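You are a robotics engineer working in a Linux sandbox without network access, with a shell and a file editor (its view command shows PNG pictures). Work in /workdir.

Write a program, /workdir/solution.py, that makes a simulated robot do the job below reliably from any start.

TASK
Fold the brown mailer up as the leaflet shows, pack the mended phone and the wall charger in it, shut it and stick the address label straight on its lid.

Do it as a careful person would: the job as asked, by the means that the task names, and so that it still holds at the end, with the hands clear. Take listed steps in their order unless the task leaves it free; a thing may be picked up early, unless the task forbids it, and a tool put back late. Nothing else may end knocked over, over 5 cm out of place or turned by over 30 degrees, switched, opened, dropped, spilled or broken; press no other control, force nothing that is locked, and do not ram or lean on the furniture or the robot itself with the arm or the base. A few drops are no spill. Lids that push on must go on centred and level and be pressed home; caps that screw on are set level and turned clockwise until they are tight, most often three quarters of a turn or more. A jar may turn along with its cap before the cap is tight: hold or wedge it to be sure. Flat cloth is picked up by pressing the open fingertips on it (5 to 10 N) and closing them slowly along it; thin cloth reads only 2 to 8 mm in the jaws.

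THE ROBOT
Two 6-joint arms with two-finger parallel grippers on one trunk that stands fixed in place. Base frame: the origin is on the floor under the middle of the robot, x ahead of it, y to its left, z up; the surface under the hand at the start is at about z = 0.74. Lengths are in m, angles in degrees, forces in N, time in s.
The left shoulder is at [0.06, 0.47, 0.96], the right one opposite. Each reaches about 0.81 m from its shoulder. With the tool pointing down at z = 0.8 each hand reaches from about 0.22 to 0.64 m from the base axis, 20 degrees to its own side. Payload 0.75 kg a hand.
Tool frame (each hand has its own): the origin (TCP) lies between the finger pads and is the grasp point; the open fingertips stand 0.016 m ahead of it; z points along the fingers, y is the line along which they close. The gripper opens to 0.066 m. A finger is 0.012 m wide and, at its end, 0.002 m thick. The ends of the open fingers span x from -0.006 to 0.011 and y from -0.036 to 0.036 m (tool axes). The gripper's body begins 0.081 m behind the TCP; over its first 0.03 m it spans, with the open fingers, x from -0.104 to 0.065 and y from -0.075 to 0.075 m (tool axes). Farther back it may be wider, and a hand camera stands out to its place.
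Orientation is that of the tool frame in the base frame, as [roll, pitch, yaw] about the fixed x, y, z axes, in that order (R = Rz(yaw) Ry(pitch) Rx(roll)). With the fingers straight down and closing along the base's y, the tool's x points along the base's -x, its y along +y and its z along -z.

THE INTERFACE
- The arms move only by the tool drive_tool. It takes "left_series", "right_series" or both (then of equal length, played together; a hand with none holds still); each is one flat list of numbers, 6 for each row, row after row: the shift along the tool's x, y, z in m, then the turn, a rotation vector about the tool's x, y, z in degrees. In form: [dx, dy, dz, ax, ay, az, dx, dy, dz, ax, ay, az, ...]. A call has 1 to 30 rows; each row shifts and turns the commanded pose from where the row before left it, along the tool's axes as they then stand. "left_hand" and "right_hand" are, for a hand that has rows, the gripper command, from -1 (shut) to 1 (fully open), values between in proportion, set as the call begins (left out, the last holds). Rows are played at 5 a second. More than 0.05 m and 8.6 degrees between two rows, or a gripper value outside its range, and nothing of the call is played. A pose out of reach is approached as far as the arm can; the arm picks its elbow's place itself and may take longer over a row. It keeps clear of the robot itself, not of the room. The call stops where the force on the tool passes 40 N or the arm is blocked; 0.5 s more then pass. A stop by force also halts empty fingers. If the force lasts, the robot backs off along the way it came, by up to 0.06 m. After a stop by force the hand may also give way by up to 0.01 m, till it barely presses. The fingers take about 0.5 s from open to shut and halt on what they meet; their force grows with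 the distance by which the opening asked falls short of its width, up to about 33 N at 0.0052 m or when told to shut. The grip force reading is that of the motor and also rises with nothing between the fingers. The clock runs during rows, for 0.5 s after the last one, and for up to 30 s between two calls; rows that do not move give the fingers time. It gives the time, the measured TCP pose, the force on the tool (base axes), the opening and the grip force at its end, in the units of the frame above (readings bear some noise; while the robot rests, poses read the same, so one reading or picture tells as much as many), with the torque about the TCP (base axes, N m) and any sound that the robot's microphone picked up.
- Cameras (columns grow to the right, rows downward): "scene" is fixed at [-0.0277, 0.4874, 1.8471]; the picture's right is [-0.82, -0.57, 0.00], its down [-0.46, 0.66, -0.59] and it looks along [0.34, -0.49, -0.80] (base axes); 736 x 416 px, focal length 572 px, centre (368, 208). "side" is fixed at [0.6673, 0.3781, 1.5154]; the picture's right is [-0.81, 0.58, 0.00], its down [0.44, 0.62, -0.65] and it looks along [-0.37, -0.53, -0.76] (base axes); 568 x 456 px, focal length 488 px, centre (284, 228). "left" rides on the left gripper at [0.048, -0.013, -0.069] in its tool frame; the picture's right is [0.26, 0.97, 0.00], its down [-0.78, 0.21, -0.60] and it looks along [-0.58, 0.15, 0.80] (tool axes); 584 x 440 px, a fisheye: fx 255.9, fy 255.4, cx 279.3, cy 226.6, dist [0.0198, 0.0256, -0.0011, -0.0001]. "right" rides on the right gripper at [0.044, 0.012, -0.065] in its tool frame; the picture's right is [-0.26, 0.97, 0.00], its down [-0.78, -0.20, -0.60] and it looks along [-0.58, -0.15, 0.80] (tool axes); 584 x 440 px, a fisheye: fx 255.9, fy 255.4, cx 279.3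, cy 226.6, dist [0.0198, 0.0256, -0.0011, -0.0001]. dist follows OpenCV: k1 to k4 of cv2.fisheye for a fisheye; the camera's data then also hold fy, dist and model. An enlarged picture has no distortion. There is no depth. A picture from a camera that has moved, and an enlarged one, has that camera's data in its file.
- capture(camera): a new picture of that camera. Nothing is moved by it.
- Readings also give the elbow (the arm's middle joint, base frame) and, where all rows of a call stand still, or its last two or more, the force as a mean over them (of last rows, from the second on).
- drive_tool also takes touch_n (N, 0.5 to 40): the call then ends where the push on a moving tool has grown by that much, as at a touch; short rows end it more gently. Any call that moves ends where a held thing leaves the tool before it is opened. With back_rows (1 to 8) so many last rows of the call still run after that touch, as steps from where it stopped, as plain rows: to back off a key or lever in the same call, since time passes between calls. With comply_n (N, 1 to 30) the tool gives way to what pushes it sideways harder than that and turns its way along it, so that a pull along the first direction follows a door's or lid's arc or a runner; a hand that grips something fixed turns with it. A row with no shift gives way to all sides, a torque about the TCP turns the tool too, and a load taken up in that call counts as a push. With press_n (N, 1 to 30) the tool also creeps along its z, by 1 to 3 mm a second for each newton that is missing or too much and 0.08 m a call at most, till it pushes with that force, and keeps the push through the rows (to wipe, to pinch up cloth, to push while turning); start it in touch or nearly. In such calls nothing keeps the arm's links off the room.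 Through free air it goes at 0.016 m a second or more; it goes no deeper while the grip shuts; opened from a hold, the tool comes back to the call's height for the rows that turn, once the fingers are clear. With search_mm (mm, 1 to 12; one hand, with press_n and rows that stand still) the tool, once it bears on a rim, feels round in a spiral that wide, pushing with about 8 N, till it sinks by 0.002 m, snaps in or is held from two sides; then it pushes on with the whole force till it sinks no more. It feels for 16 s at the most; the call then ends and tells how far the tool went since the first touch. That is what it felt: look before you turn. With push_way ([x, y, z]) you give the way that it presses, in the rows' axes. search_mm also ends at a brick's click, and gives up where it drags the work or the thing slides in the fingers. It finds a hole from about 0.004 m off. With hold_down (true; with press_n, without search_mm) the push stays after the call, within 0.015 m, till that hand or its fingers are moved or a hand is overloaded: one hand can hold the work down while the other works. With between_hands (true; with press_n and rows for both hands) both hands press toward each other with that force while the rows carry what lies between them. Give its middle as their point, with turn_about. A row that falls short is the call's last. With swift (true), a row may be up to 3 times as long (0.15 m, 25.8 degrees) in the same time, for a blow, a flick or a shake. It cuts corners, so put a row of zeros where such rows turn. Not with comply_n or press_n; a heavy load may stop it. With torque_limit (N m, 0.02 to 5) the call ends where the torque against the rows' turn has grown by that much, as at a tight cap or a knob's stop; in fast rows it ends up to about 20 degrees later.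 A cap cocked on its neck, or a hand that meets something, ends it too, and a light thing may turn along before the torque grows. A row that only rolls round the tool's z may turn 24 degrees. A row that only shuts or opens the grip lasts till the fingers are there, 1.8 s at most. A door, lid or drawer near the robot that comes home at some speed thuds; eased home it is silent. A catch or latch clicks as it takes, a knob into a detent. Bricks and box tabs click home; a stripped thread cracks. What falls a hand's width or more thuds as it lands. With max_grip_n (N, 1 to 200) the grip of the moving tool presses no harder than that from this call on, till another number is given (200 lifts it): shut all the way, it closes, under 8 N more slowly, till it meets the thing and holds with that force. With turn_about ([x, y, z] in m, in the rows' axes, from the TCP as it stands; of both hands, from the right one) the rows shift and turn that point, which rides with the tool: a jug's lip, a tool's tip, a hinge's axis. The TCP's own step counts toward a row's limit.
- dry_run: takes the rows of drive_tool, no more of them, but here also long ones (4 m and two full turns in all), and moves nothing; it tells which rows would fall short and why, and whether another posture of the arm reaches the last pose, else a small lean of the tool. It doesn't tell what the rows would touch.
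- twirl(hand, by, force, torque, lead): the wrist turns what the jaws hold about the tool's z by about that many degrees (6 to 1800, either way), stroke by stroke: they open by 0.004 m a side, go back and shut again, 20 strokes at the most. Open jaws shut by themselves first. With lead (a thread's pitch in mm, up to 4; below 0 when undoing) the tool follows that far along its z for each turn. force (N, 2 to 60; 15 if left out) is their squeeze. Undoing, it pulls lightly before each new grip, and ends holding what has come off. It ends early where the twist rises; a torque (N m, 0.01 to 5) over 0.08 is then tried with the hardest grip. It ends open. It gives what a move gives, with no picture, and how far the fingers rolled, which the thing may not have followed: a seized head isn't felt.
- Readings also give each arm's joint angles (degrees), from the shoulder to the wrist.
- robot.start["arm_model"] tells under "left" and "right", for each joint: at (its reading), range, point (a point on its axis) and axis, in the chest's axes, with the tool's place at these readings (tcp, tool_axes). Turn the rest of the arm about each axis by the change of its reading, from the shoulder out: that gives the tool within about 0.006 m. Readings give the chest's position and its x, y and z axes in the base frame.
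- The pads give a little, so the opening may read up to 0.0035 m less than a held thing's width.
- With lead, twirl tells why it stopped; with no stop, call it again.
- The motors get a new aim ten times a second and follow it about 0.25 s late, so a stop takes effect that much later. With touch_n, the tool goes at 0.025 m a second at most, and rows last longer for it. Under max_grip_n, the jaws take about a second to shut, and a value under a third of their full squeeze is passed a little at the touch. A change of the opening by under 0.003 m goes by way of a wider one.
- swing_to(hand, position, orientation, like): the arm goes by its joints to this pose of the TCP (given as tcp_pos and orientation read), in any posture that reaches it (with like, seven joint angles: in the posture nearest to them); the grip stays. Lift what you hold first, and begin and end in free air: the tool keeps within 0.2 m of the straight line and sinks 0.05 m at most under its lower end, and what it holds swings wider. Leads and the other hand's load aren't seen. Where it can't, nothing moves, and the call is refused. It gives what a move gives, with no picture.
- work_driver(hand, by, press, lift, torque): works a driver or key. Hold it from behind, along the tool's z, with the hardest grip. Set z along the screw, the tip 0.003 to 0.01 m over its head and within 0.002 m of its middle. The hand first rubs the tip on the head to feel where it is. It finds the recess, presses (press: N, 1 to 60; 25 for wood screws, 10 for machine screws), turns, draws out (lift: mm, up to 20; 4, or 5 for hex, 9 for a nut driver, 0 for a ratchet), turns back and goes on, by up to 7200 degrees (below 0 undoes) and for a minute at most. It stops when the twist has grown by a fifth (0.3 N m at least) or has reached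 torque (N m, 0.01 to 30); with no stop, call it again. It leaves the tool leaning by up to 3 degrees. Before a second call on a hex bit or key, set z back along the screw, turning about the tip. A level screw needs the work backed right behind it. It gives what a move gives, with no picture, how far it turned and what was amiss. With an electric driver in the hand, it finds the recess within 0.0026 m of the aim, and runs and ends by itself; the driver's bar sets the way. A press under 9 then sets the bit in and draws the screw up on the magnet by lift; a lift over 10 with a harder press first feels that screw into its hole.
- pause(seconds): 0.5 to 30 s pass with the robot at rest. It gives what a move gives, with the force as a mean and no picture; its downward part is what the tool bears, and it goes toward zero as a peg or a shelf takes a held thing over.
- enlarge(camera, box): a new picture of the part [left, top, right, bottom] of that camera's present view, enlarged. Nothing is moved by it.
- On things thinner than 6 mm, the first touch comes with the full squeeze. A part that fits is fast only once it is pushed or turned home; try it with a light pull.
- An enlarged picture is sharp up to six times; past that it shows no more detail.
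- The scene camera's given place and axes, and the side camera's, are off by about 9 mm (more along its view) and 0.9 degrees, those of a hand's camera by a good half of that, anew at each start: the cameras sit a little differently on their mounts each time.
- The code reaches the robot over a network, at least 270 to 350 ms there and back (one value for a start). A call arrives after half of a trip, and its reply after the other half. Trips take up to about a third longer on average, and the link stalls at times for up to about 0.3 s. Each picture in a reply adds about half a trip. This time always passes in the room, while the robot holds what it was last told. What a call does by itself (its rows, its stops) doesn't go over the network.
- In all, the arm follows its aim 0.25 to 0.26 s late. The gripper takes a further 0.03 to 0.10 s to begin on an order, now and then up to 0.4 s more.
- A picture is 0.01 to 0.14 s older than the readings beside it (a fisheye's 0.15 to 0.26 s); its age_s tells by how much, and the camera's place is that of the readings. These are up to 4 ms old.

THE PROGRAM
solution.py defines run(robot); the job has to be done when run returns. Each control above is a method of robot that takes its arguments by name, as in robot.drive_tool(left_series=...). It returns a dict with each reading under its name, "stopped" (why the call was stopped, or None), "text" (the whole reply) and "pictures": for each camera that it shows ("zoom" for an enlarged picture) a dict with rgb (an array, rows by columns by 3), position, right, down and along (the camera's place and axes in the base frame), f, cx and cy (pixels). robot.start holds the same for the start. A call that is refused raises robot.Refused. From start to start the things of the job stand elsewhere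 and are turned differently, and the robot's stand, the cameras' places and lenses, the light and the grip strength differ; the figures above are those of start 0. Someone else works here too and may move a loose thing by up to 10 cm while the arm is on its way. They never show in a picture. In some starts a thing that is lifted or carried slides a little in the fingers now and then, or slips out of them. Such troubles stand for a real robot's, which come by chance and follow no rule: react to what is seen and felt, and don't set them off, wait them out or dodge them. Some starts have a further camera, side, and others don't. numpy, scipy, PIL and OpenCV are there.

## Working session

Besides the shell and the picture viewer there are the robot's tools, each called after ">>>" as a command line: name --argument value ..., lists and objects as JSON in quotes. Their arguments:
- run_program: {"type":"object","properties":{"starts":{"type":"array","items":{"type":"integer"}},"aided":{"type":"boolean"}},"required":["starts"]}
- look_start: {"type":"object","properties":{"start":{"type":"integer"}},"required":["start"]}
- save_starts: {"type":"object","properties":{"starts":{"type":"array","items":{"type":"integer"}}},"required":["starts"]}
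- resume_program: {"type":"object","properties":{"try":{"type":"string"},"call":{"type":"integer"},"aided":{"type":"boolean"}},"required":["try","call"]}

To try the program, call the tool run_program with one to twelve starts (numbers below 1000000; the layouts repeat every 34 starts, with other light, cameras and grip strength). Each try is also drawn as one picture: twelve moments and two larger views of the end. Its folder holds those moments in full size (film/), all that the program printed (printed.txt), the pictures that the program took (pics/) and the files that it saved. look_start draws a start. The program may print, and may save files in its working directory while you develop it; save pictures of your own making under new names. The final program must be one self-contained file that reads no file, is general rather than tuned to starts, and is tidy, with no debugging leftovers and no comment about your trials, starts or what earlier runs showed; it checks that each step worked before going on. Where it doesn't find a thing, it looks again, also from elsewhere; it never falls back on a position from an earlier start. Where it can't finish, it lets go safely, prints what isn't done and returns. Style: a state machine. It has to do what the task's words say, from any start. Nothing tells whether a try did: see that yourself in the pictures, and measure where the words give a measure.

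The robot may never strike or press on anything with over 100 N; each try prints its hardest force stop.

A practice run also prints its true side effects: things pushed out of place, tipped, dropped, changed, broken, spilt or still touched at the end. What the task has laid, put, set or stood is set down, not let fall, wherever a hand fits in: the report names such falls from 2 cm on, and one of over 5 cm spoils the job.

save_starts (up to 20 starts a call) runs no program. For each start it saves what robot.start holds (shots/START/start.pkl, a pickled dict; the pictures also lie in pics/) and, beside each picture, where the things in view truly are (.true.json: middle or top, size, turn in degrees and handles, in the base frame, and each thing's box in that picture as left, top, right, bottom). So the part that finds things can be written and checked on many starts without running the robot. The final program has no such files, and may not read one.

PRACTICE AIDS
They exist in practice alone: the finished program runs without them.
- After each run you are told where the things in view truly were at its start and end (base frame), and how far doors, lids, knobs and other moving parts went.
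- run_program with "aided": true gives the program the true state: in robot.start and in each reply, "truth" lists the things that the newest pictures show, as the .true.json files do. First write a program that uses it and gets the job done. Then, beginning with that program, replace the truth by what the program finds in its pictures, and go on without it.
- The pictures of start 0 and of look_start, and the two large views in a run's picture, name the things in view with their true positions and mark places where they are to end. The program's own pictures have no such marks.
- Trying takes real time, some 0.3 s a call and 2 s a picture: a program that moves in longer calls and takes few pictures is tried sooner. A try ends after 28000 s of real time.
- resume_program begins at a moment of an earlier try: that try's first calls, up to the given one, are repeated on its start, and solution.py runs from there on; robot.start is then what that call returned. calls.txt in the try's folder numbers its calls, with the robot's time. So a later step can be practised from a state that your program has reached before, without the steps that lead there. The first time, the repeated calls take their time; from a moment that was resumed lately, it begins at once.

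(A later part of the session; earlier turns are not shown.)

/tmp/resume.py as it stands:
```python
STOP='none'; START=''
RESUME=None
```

View /workdir/view/a.png

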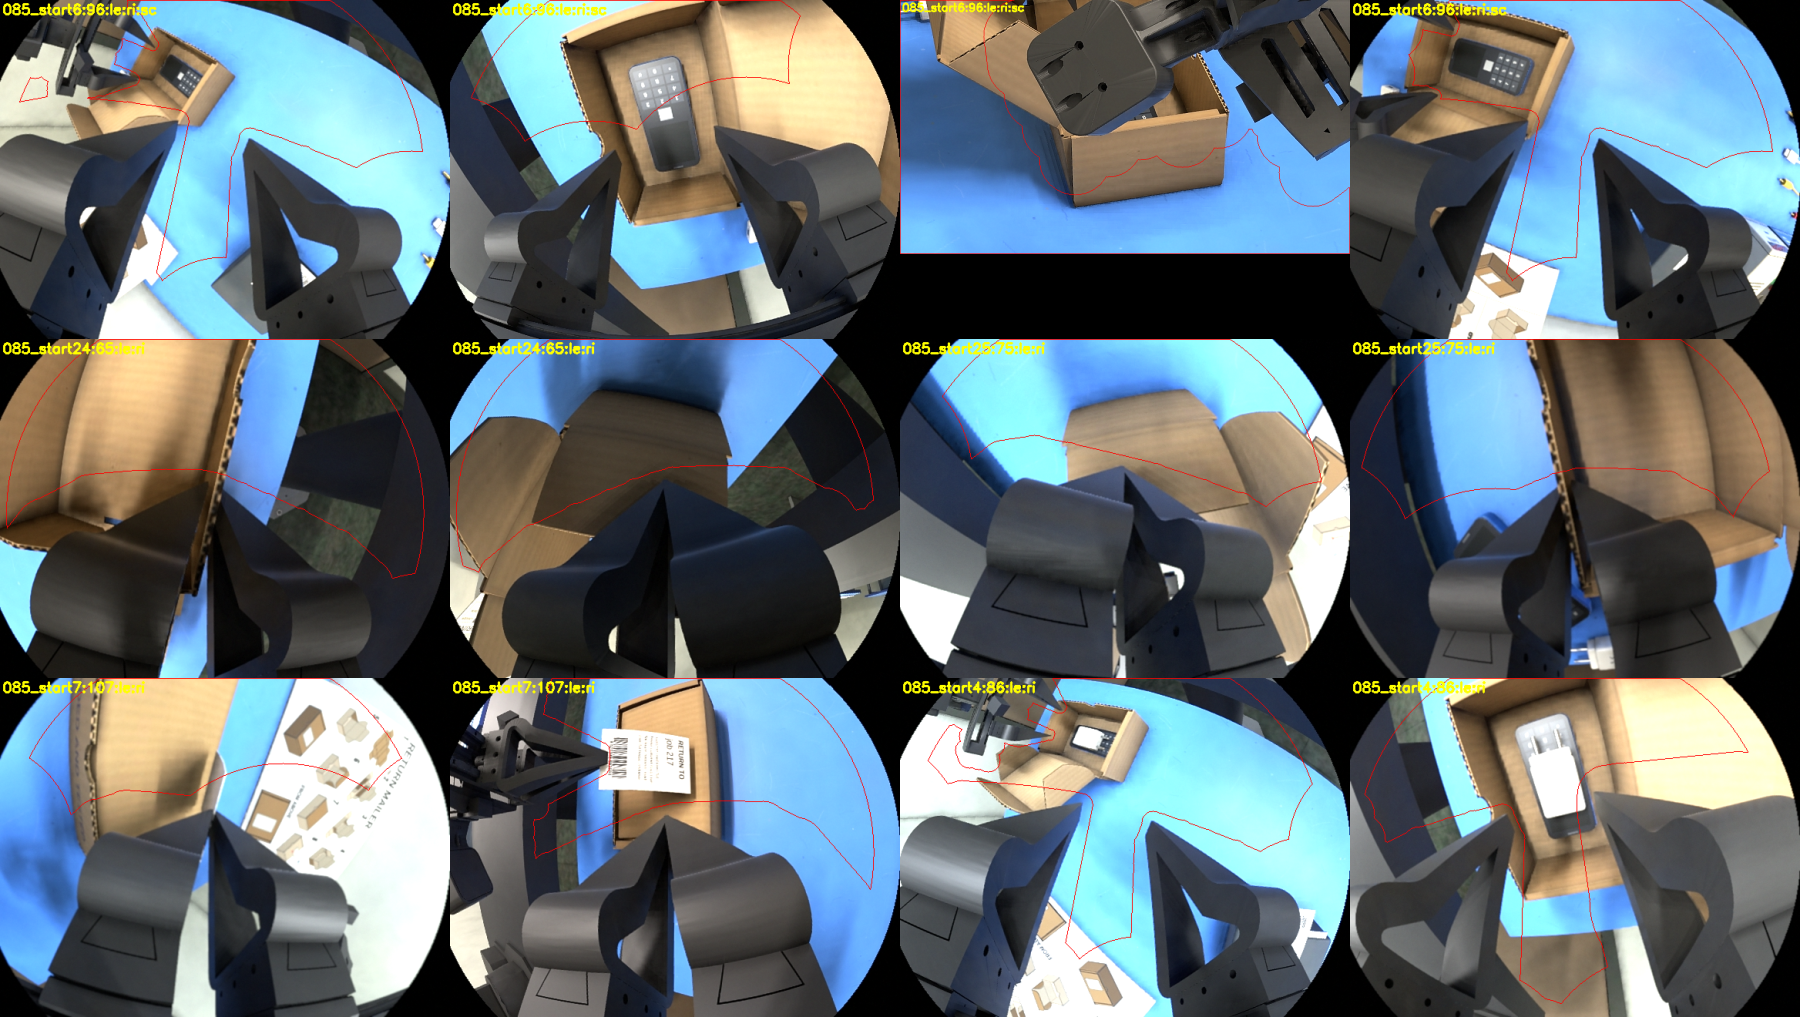

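```bash
cd /workdir; ls; ls src tools; wc -l src/*.py; cat mk.sh
```

```text
__pycache__
cal12.pkl
exp
mk.sh
old
pics
runs
shots
solution.py
src
src_ctx10
src_ctx11
src_ctx12
src_ctx13
src_ctx14
src_ctx6
src_ctx7
src_ctx8
src_ctx9
start0
tools
view
src:
base.py
bench.py
card.py
dev5.py
eyes.py
eyes5.py
job.py
motion.py
plan.py
poses.py
room.py
run5.py
shape.py
sight.py
things.py
track.py
truth5.py

tools:
body.py
cal.py
calls.py
easels.pkl
env.py
evf.py
evt.py
fake.py
fitcal.py
lay.py
lg.py
looks.py
mon.sh
mont.py
near.py
o.sh
ortho.py
plan.py
rooms.py
snap.py
sub.py
sysid.py
sysid2.py
sysid3.py
tr.py
   134 src/base.py
   110 src/bench.py
   135 src/card.py
    68 src/dev5.py
   217 src/eyes.py
    17 src/eyes5.py
   616 src/job.py
   282 src/motion.py
   355 src/plan.py
   177 src/poses.py
    89 src/room.py
    23 src/run5.py
    44 src/shape.py
   188 src/sight.py
    74 src/things.py
   162 src/track.py
    22 src/truth5.py
  2713 total
# sh mk.sh truth|eyes STOP [RUN CALL [START]]
cd /workdir
python3 - "$2" "$3" "$4" "$5" <<'P' > /tmp/resume.py
import sys,glob,pickle
print('STOP=%r; START=%r'%(sys.argv[1],sys.argv[4]))
if sys.argv[2]:
    n=int(sys.argv[3]); snaps,keep=pickle.load(open(glob.glob('runs/'+sys.argv[2]+'*')[0]+'/snaps.pkl','rb')); print('RESUME=',(n,snaps[n],keep))
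else: print('RESUME=None')
P
cd src; cat base.py motion.py shape.py card.py room.py eyes.py $(ls track.py things.py 2>/dev/null) poses.py bench.py sight.py plan.py job.py ${EXP:+../$EXP} /tmp/resume.py dev5.py ${1}5.py run5.py > ../solution.py; cd ..; python3 -m py_compile solution.py
```

```bash
cd /workdir; cat src/base.py src/motion.py
```

```text
import copy
from collections import Counter, namedtuple
from contextlib import suppress
from functools import partial
from itertools import product

import cv2
import numpy as np
from scipy import ndimage
from scipy.optimize import least_squares
from scipy.spatial import cKDTree
from scipy.spatial.transform import Rotation

SIDES = ('left', 'right')
BOTH = SIDES[::-1]
OTHER = {'left': 'right', 'right': 'left'}
SIGN = {'left': -1, 'right': 1}
TABLE = 0.74
UP = np.array([0., 0., 1.])


class Trouble(Exception):
    """A step did not work out."""


class Slipped(Trouble):
    """What a hand held has left it."""


    """Things have been rearranged, so the step has to begin anew."""


# ---------------------------------------------------------------- geometry

def unit(v):
    v = np.asarray(v, float)
    return v / np.linalg.norm(v)


def pose(p=(0, 0, 0), R=np.eye(3)):
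    T = np.eye(4)
    T[:3, :3], T[:3, 3] = R, p
    return T


def inv(T):
    return pose(-T[:3, :3].T @ T[:3, 3], T[:3, :3].T)


def on_table(x, y, yaw, z=0.):
    return pose([x, y, TABLE + z], rot([0, 0, np.radians(yaw)]))


def where(T):
    """x, y and yaw of a pose on the table."""
    return np.array([T[0, 3], T[1, 3], np.degrees(np.arctan2(T[1, 0], T[0, 0]))])


def apply(T, X):
    return np.asarray(X, float) @ T[:3, :3].T + T[:3, 3]


def skew(a):
    return np.array([[0, -a[2], a[1]], [a[2], 0, -a[0]], [-a[1], a[0], 0]])


def rot(v):
    angle = np.linalg.norm(v)
    if angle < 1e-12:
        return np.eye(3)
    K = skew(np.asarray(v) / angle)
    return np.eye(3) + np.sin(angle) * K + (1 - np.cos(angle)) * K @ K


def rotv(R):
    w = np.array([R[2, 1] - R[1, 2], R[0, 2] - R[2, 0], R[1, 0] - R[0, 1]]) / 2
    sin, cos = np.linalg.norm(w), (np.trace(R) - 1) / 2
    if cos < -0.9:
        return Rotation.from_matrix(R).as_rotvec()
    return w if sin < 1e-9 else w * np.arctan2(sin, cos) / sin


def nudge(x):
    """The pose for a small shift and turn."""
    return pose(x[:3], rot(x[3:]))


def deviation(A, B):
    D = inv(A) @ B
    return np.r_[D[:3, 3], rotv(D[:3, :3])]


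def axes(z, y):
    """The rotation with this z axis whose y axis is nearest to y."""
    z = unit(z)
    y = unit(np.asarray(y, float) - z * np.dot(y, z))
    return np.column_stack([np.cross(y, z), y, z])


def squared_up(M):
    u, _, v = np.linalg.svd(M)
    return u @ v


def between(A, B, f):
    turn = rotv(A[:3, :3].T @ B[:3, :3])
    return pose(A[:3, 3] + f * (B[:3, 3] - A[:3, 3]), A[:3, :3] @ rot(f * turn))


def apart(A, B):
    """Distance in metres and angle in degrees between two poses."""
    return np.linalg.norm(A[:3, 3] - B[:3, 3]), np.degrees(np.linalg.norm(rotv(A[:3, :3].T @ B[:3, :3])))


def raised(T, mm):
    return pose([0, 0, mm / 1000]) @ T


def backed(T, mm):
    return T @ pose([0, 0, -mm / 1000])


def grid(*lines):
    return np.stack(np.meshgrid(*lines, indexing='ij'), -1).reshape(-1, len(lines))


def sind(a):
    return np.sin(np.radians(a))


def cosd(a):
    return np.cos(np.radians(a))


# ---------------------------------------------------------------- arms

JOINTS = [0, 1, 3, 4, 5, 6]                             # the third reading is no real joint
TIP = pose([0.003, 0, 0.016])                           # between the fingertips, from the TCP
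OPEN = 0.066
GIVE = 1 / np.array([48., 265., 227., 11., 40., 10.])   # radians per N m of outer load
SAG = np.radians([0, .2, .19, 1.2, .5, 2])              # radians per N m of the arm's weight
LAG = np.radians([.27, .1, .15, .14, .17, .3])          # by friction
LOAD_LAG = np.radians([0, .115, .125, 0, 0, 0])         # by friction, per N m


class Chain:
    """Kinematics of one arm, from its joints to the point between its fingertips."""

    def __init__(self, model, chest):
        self.q0 = np.radians(model['at'])[JOINTS]
        self.limits = np.radians(model['range'])[JOINTS]
        self.points = np.array(model['point'])[JOINTS] + chest
        self.axes = np.array([unit(model['axis'][j]) for j in JOINTS])
        self.end = pose(np.array(model['tcp']) + chest, squared_up(np.array(model['tool_axes']).T)) @ TIP
        self.K = np.array([skew(a) for a in self.axes])
        self.K2 = self.K @ self.K

    def forward(self, q):
        """Pose, Jacobian and the places of the joints."""
        d = (q - self.q0)[:, None, None]
        turns = np.eye(3) + np.sin(d) * self.K + (1 - np.cos(d)) * self.K2
        R, t, A, P = np.eye(3), np.zeros(3), np.zeros((6, 3)), np.zeros((6, 3))
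        for i in range(6):
            A[i], P[i] = R @ self.axes[i], R @ self.points[i] + t
            R = R @ turns[i]
            t = P[i] - R @ self.points[i]
        T = pose(t, R) @ self.end
        return T, np.vstack([np.cross(A, T[:3, 3] - P).T, A.T]), P

    def inverse(self, T, q):
        """Joints near q for a pose, and by how much they miss it."""
        for _ in range(40):
            F, J, _ = self.forward(q)
            e = np.r_[T[:3, 3] - F[:3, 3], rotv(T[:3, :3] @ F[:3, :3].T)]
            if np.abs(e).max() < 2e-5:
                break
            d = np.linalg.solve(J.T @ J + 1e-5 * np.eye(6), J.T @ e)
            q = np.clip(q + d / max(1, np.abs(d).max() / 0.3), *self.limits.T)
        return q, np.linalg.norm(e[:3]) + 0.1 * np.linalg.norm(e[3:])

    def postures(self, T):
        """Joints for many poses at once, with the elbow up and the wrist bent the usual way; NaN out of reach."""
        shoulder, elbow, wrist = self.points[[1, 2, 4]]
        upper, fore = np.linalg.norm(elbow - shoulder), np.linalg.norm(wrist - elbow)
        reach = np.vstack([wrist, (T @ inv(self.end) @ [*wrist, 1])[:, :3]]) - shoulder
        r = np.linalg.norm(reach, axis=1)
        opposite = lambda a, b, c: np.arccos(np.clip((a * a + b * b - c * c) / (2 * a * b), -1, 1))
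        swing = np.arctan2(reach[:, 1], reach[:, 0]) * self.axes[0, 2]
        d = np.column_stack([swing, -np.arcsin(reach[:, 2] / r) - opposite(upper, r, fore), -opposite(upper, fore, r)])
        d = d[1:] - d[0]
        arm = Rotation.from_rotvec(d[:, :1] * self.axes[0]) * Rotation.from_rotvec((d[:, 1:2] + d[:, 2:]) * self.axes[1])
        frame = axes(np.cross(self.axes[3], self.axes[4]), self.axes[4])
        straight = rot(-self.q0[4] * self.axes[4])
        hand = frame.T @ arm.inv().as_matrix() @ T[:, :3, :3] @ (straight @ self.end[:3, :3]).T @ frame
        roll, spin = np.arctan2(hand[:, 1, 0], -hand[:, 2, 0]), np.arctan2(hand[:, 0, 1], hand[:, 0, 2])
        spin = spin * np.sign(straight @ self.axes[5] @ self.axes[3])
        q = self.q0 + np.column_stack([d, roll, np.arccos(np.clip(hand[:, 0, 0], -1, 1)) - self.q0[4], spin])
        q = (q + np.pi) % (2 * np.pi) - np.pi
        return np.where(r[1:, None] < upper + fore, q, np.nan)

    def weight(self, q):
        """Rough torque of the arm's own weight on each joint."""
        T, J, P = self.forward(q)
        masses = ((0.8, (P[1] + P[2]) / 2, 1), (0.7, (P[2] + P[4]) / 2, 2), (0.6, apply(T, [-0.02, 0, -0.125]), 5))
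        return sum(np.einsum('ij,ij->i', J[3:].T, np.cross(p - P, -9.81 * m * UP)) * (np.arange(6) <= last)
                   for m, p, last in masses)


class Arm:
    """One arm: where it truly is, and what to command so that its soft, sticky joints get somewhere."""

    def __init__(self, side, start):
        self.side = side
        self.chain = Chain(start['arm_model'][side], np.array(start['chest position']))
        self.offset, self.base = np.zeros(6), np.eye(4)
        self.way, self.trim, self.force = np.zeros(6), np.zeros(6), np.zeros(3)
        self.command, self.grip, self.load = None, OPEN, None
        self.read(start)
        self.aim = self.q

    def read(self, reply):
        R = Rotation.from_euler('xyz', reply[self.side + '_orientation'], degrees=True).as_matrix()
        self.measured = pose(reply[self.side + '_tcp_pos'], R)
        T = self.measured @ TIP
        q = np.radians(reply[self.side + '_joint angles'])[JOINTS]
        F, J, _ = self.chain.forward(q)
        weight = np.repeat([10., 1.], 3)
        e, J = np.r_[T[:3, 3] - F[:3, 3], rotv(R @ F[:3, :3].T)] * weight, J * weight[:, None]
        self.q = q + np.linalg.solve(J.T @ J + np.eye(6), J.T @ e)
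        self.gap = reply[self.side + '_finger_gap']
        self.squeeze = reply[self.side + '_finger_force']

    def true(self, q):
        return self.base @ self.chain.forward(q + self.offset)[0]

    @property
    def T(self):
        return self.true(self.q)

    @property
    def goal(self):
        return self.true(self.aim)

    def balls(self, q=None):
        """Balls that cover the arm and its hand, where they are or at joint angles q: centres, radii and the finger that they outline."""
        q = self.q if q is None else q
        _, shoulder, elbow, _, wrist, _ = self.chain.forward(q + self.offset)[2]
        links = np.vstack([np.linspace(a, b, 12) for a, b in ((shoulder - 0.1 * UP, shoulder), (shoulder, elbow), (elbow, wrist))])
        hand = hand_points(self.true(q), self.gap)
        counts = [12, 12, 12, len(FINGER_POINTS), len(FINGER_POINTS), len(PALM_POINTS)]
        first = 2 + SIGN[self.side]
        return np.column_stack([np.vstack([links, hand]), np.repeat([0.085, 0.058, 0.042, 0.005, 0.005, 0.015], counts),
                                np.repeat([0, 0, 0, first, first + 1, 0], counts)])

    def solve(self, T, near=None):
        q, miss = self.chain.inverse(inv(self.base) @ T, (self.aim if near is None else near) + self.offset)
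        q = q - self.offset
        inside = np.all(np.abs(q - self.chain.limits.mean(1)) < np.ptp(self.chain.limits, axis=1) / 2 - 0.05)
        return q if miss < 5e-4 and inside else None

    def posture(self, T):
        """Joints for a pose, with the wrist bent the usual way; None if there are none."""
        q = self.chain.postures((inv(self.base) @ T)[None])[0] - self.offset
        return self.solve(T, q) if q[4] > 0.12 else None

    def ease(self, T):
        """For many poses, how many degrees the joints stay from their limits and from a straight elbow or wrist."""
        q = self.chain.postures(inv(self.base) @ T) - self.offset
        low, high = self.chain.limits.T
        spare = np.column_stack([q - low, high - q, (q[:, 2] - 0.3) / 2, q[:, 4] - 0.1, (2.85 - np.abs(q[:, 3])) / 2,
                                 (high[5] - np.abs(q[:, 5])) / 2.5])
        return np.nan_to_num(np.degrees(spare.min(1)), nan=-90)

    def along(self, path):
        aims = [self.aim]
        for T in path:
            aims.append(self.solve(T, aims[-1]))
            if aims[-1] is None:
                raise Trouble(f'the {self.side} hand cannot reach {np.round(T[:3, 3], 3)}')
        return aims[1:]

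    def drive(self, q, force):
        """Joint command under which the arm comes to rest at q while it pushes with a force."""
        weight, load = self.chain.weight(q), -self.chain.forward(q)[1][:3].T @ force
        return q - SAG * weight - GIVE * load + self.way * (LAG + LOAD_LAG * np.abs(weight)) + self.trim


class Hands:
    """Moves both arms through true poses of their fingertips."""

    def __init__(self, robot):
        self.robot = robot
        self.arm = {side: Arm(side, robot.start) for side in SIDES}
        self.clicks = 0

    def take(self, reply):
        if 'left_tcp_pos' in reply:
            for arm in self.arm.values():
                arm.read(reply)
        self.clicks += any('sound' in key and 'click' in str(value) for key, value in reply.items())
        return reply

    def swing(self, side, q):
        """Go by the joints; this also makes the robot's commanded pose known."""
        arm = self.arm[side]
        arm.way, arm.trim, arm.force = np.zeros(6), np.zeros(6), np.zeros(3)
        command = arm.drive(q, arm.force)
        T = arm.chain.forward(command)[0] @ inv(TIP)
        self.take(self.robot.swing_to(
            hand=side, position=T[:3, 3].tolist(), like=np.insert(np.degrees(command), 2, 0).tolist(),
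            orientation=Rotation.from_matrix(T[:3, :3]).as_euler('xyz', degrees=True).tolist()))
        arm.command, arm.aim = T, q

    def go(self, ways, step=0.03, turn=7., grip=None, force=None, **options):
        """Lead hands together, each through its poses; step and turn are the most per row."""
        ways = {s: w if isinstance(w, list) else [w] for s, w in ways.items()}
        for side in list(grip or ()) + list(force or ()):
            ways.setdefault(side, [self.arm[side].goal])
        legs = max(len(w) for w in ways.values())
        ways = {s: [self.arm[s].goal] + w + w[-1:] * (legs - len(w)) for s, w in ways.items()}
        paths = {s: [] for s in ways}
        for i in range(legs):
            n = max(np.divide(apart(w[i], w[i + 1]), (step, turn)).max() for w in ways.values())
            n = max(1, int(np.ceil(n - 1e-6)))
            for s, w in ways.items():
                paths[s] += [between(w[i], w[i + 1], (k + 1) / n) for k in range(n)]
        return self.lead({s: self.arm[s].along(path) for s, path in paths.items()}, grip, force, **options)

    def lead(self, aims, grip=None, force=None, free=False, wait=0, sliding=False, **options):
        """Lead the hands through joint angles; a new force to push with comes on by degrees."""
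        commands = {s: [] for s in aims}
        for s, path in aims.items():
            arm = self.arm[s]
            push = np.array((force or {}).get(s, arm.force), float)
            before = arm.q if free else arm.aim
            arm.trim = arm.trim * (not free)
            for k, q in enumerate(path):
                arm.way = np.clip(arm.way + (q - before) / np.radians(0.06), -1, 1)
                driven, before = arm.drive(q, arm.force + (push - arm.force) * (k + 1) / len(path)), q
                commands[s].append(arm.chain.forward(driven)[0] @ inv(TIP))
            arm.aim, arm.force = path[-1], push
        for s, gap in (grip or {}).items():
            if abs(gap - self.arm[s].grip) > 0.003:     # a smaller change would open the fingers on the way
                self.arm[s].grip = gap
                options[s + '_hand'] = float(np.clip(2 * gap / OPEN - 1, -1, 1))
            options.setdefault('max_grip_n', 200)
        ends = {s: (self.arm[s].aim, self.arm[s].force) for s in aims}
        for _ in range(4):
            try:
                return self.play(commands, wait, options)
            except Slipped:
                if not sliding:
                    raise
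                commands = {s: c[-1:] for s, c in commands.items()}
                for s in aims:
                    self.arm[s].aim, self.arm[s].force = ends[s]

    def play(self, commands, wait, options):
        rows = {s: [] for s in commands}
        for targets in zip(*commands.values()):
            starts = [self.arm[s].command for s in commands]
            n = int(max(np.divide(apart(A, B), (0.0495, 8.5)).max() for A, B in zip(starts, targets))) + 1
            for s, A, B in zip(commands, starts, targets):
                for k in range(n):
                    D = inv(between(A, B, k / n)) @ between(A, B, (k + 1) / n)
                    rows[s] += D[:3, 3].tolist() + np.degrees(rotv(D[:3, :3])).tolist()
                self.arm[s].command = B
        rows = {s: r + [0.] * 6 * wait for s, r in rows.items()}
        for i in range(0, max(map(len, rows.values())), 180):
            self.drive({s: r[i:i + 180] for s, r in rows.items()}, options)

    def drive(self, rows, options):
        reply = self.take(self.robot.drive_tool(**{s + '_series': r for s, r in rows.items()}, **options))
        why = reply['stopped'] or next((f'{k}: {v}' for k, v in reply.items() if 'out of reach' in k), None)
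        if why:
            holding = {s: (arm.aim, arm.force) for s, arm in self.arm.items() if s not in rows and f'{s} hand' not in why and arm.force.any()}
            for side, arm in self.arm.items():      # a stop resets the commanded poses of both hands
                self.swing(side, arm.q)
            for side, (aim, force) in holding.items():
                self.lead({side: [aim]}, force={side: force}, sliding=True)
            raise (Slipped if 'left the tool' in why else Trouble)(why)

    def close(self, side, gap, most=200, wait=2):
        """Set a hand's opening while it stands still."""
        self.arm[side].grip, self.arm[side].load = gap, None
        try:
            self.drive({side: [0.] * 6 * wait}, {side + '_hand': 2 * gap / OPEN - 1, 'max_grip_n': most})
        except Slipped:
            pass
        return self.arm[side].gap

    def error(self, side):
        return self.arm[side].goal[:3, 3] - self.arm[side].T[:3, 3]

    def settle(self, *sides, within=0.001, tries=3):
        """Correct what is left between the hands and their goals."""
        trims = {s: self.arm[s].trim for s in sides}
        for _ in range(tries):
            off = [s for s in sides if np.linalg.norm(self.error(s)) > within]
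            if not off:
                break
            for s in off:
                arm = self.arm[s]
                if np.linalg.norm(self.error(s)) > 0.015:
                    raise Trouble(f'something is in the way of the {s} hand')
                miss = arm.aim - arm.q
                miss = miss * (np.abs(miss) > np.radians(0.03))
                same = miss * arm.way > 0
                arm.trim = arm.trim + np.where(same, 0.9, 0.3) * miss
                arm.way = np.where(miss == 0, arm.way / 2, np.clip(arm.way * same + miss / np.radians(0.12), -1, 1))
            self.go({s: self.arm[s].goal for s in off})
        for s in sides:
            if np.linalg.norm(self.error(s)) > 0.005:       # it leans on something
                self.arm[s].trim = trims[s]
```

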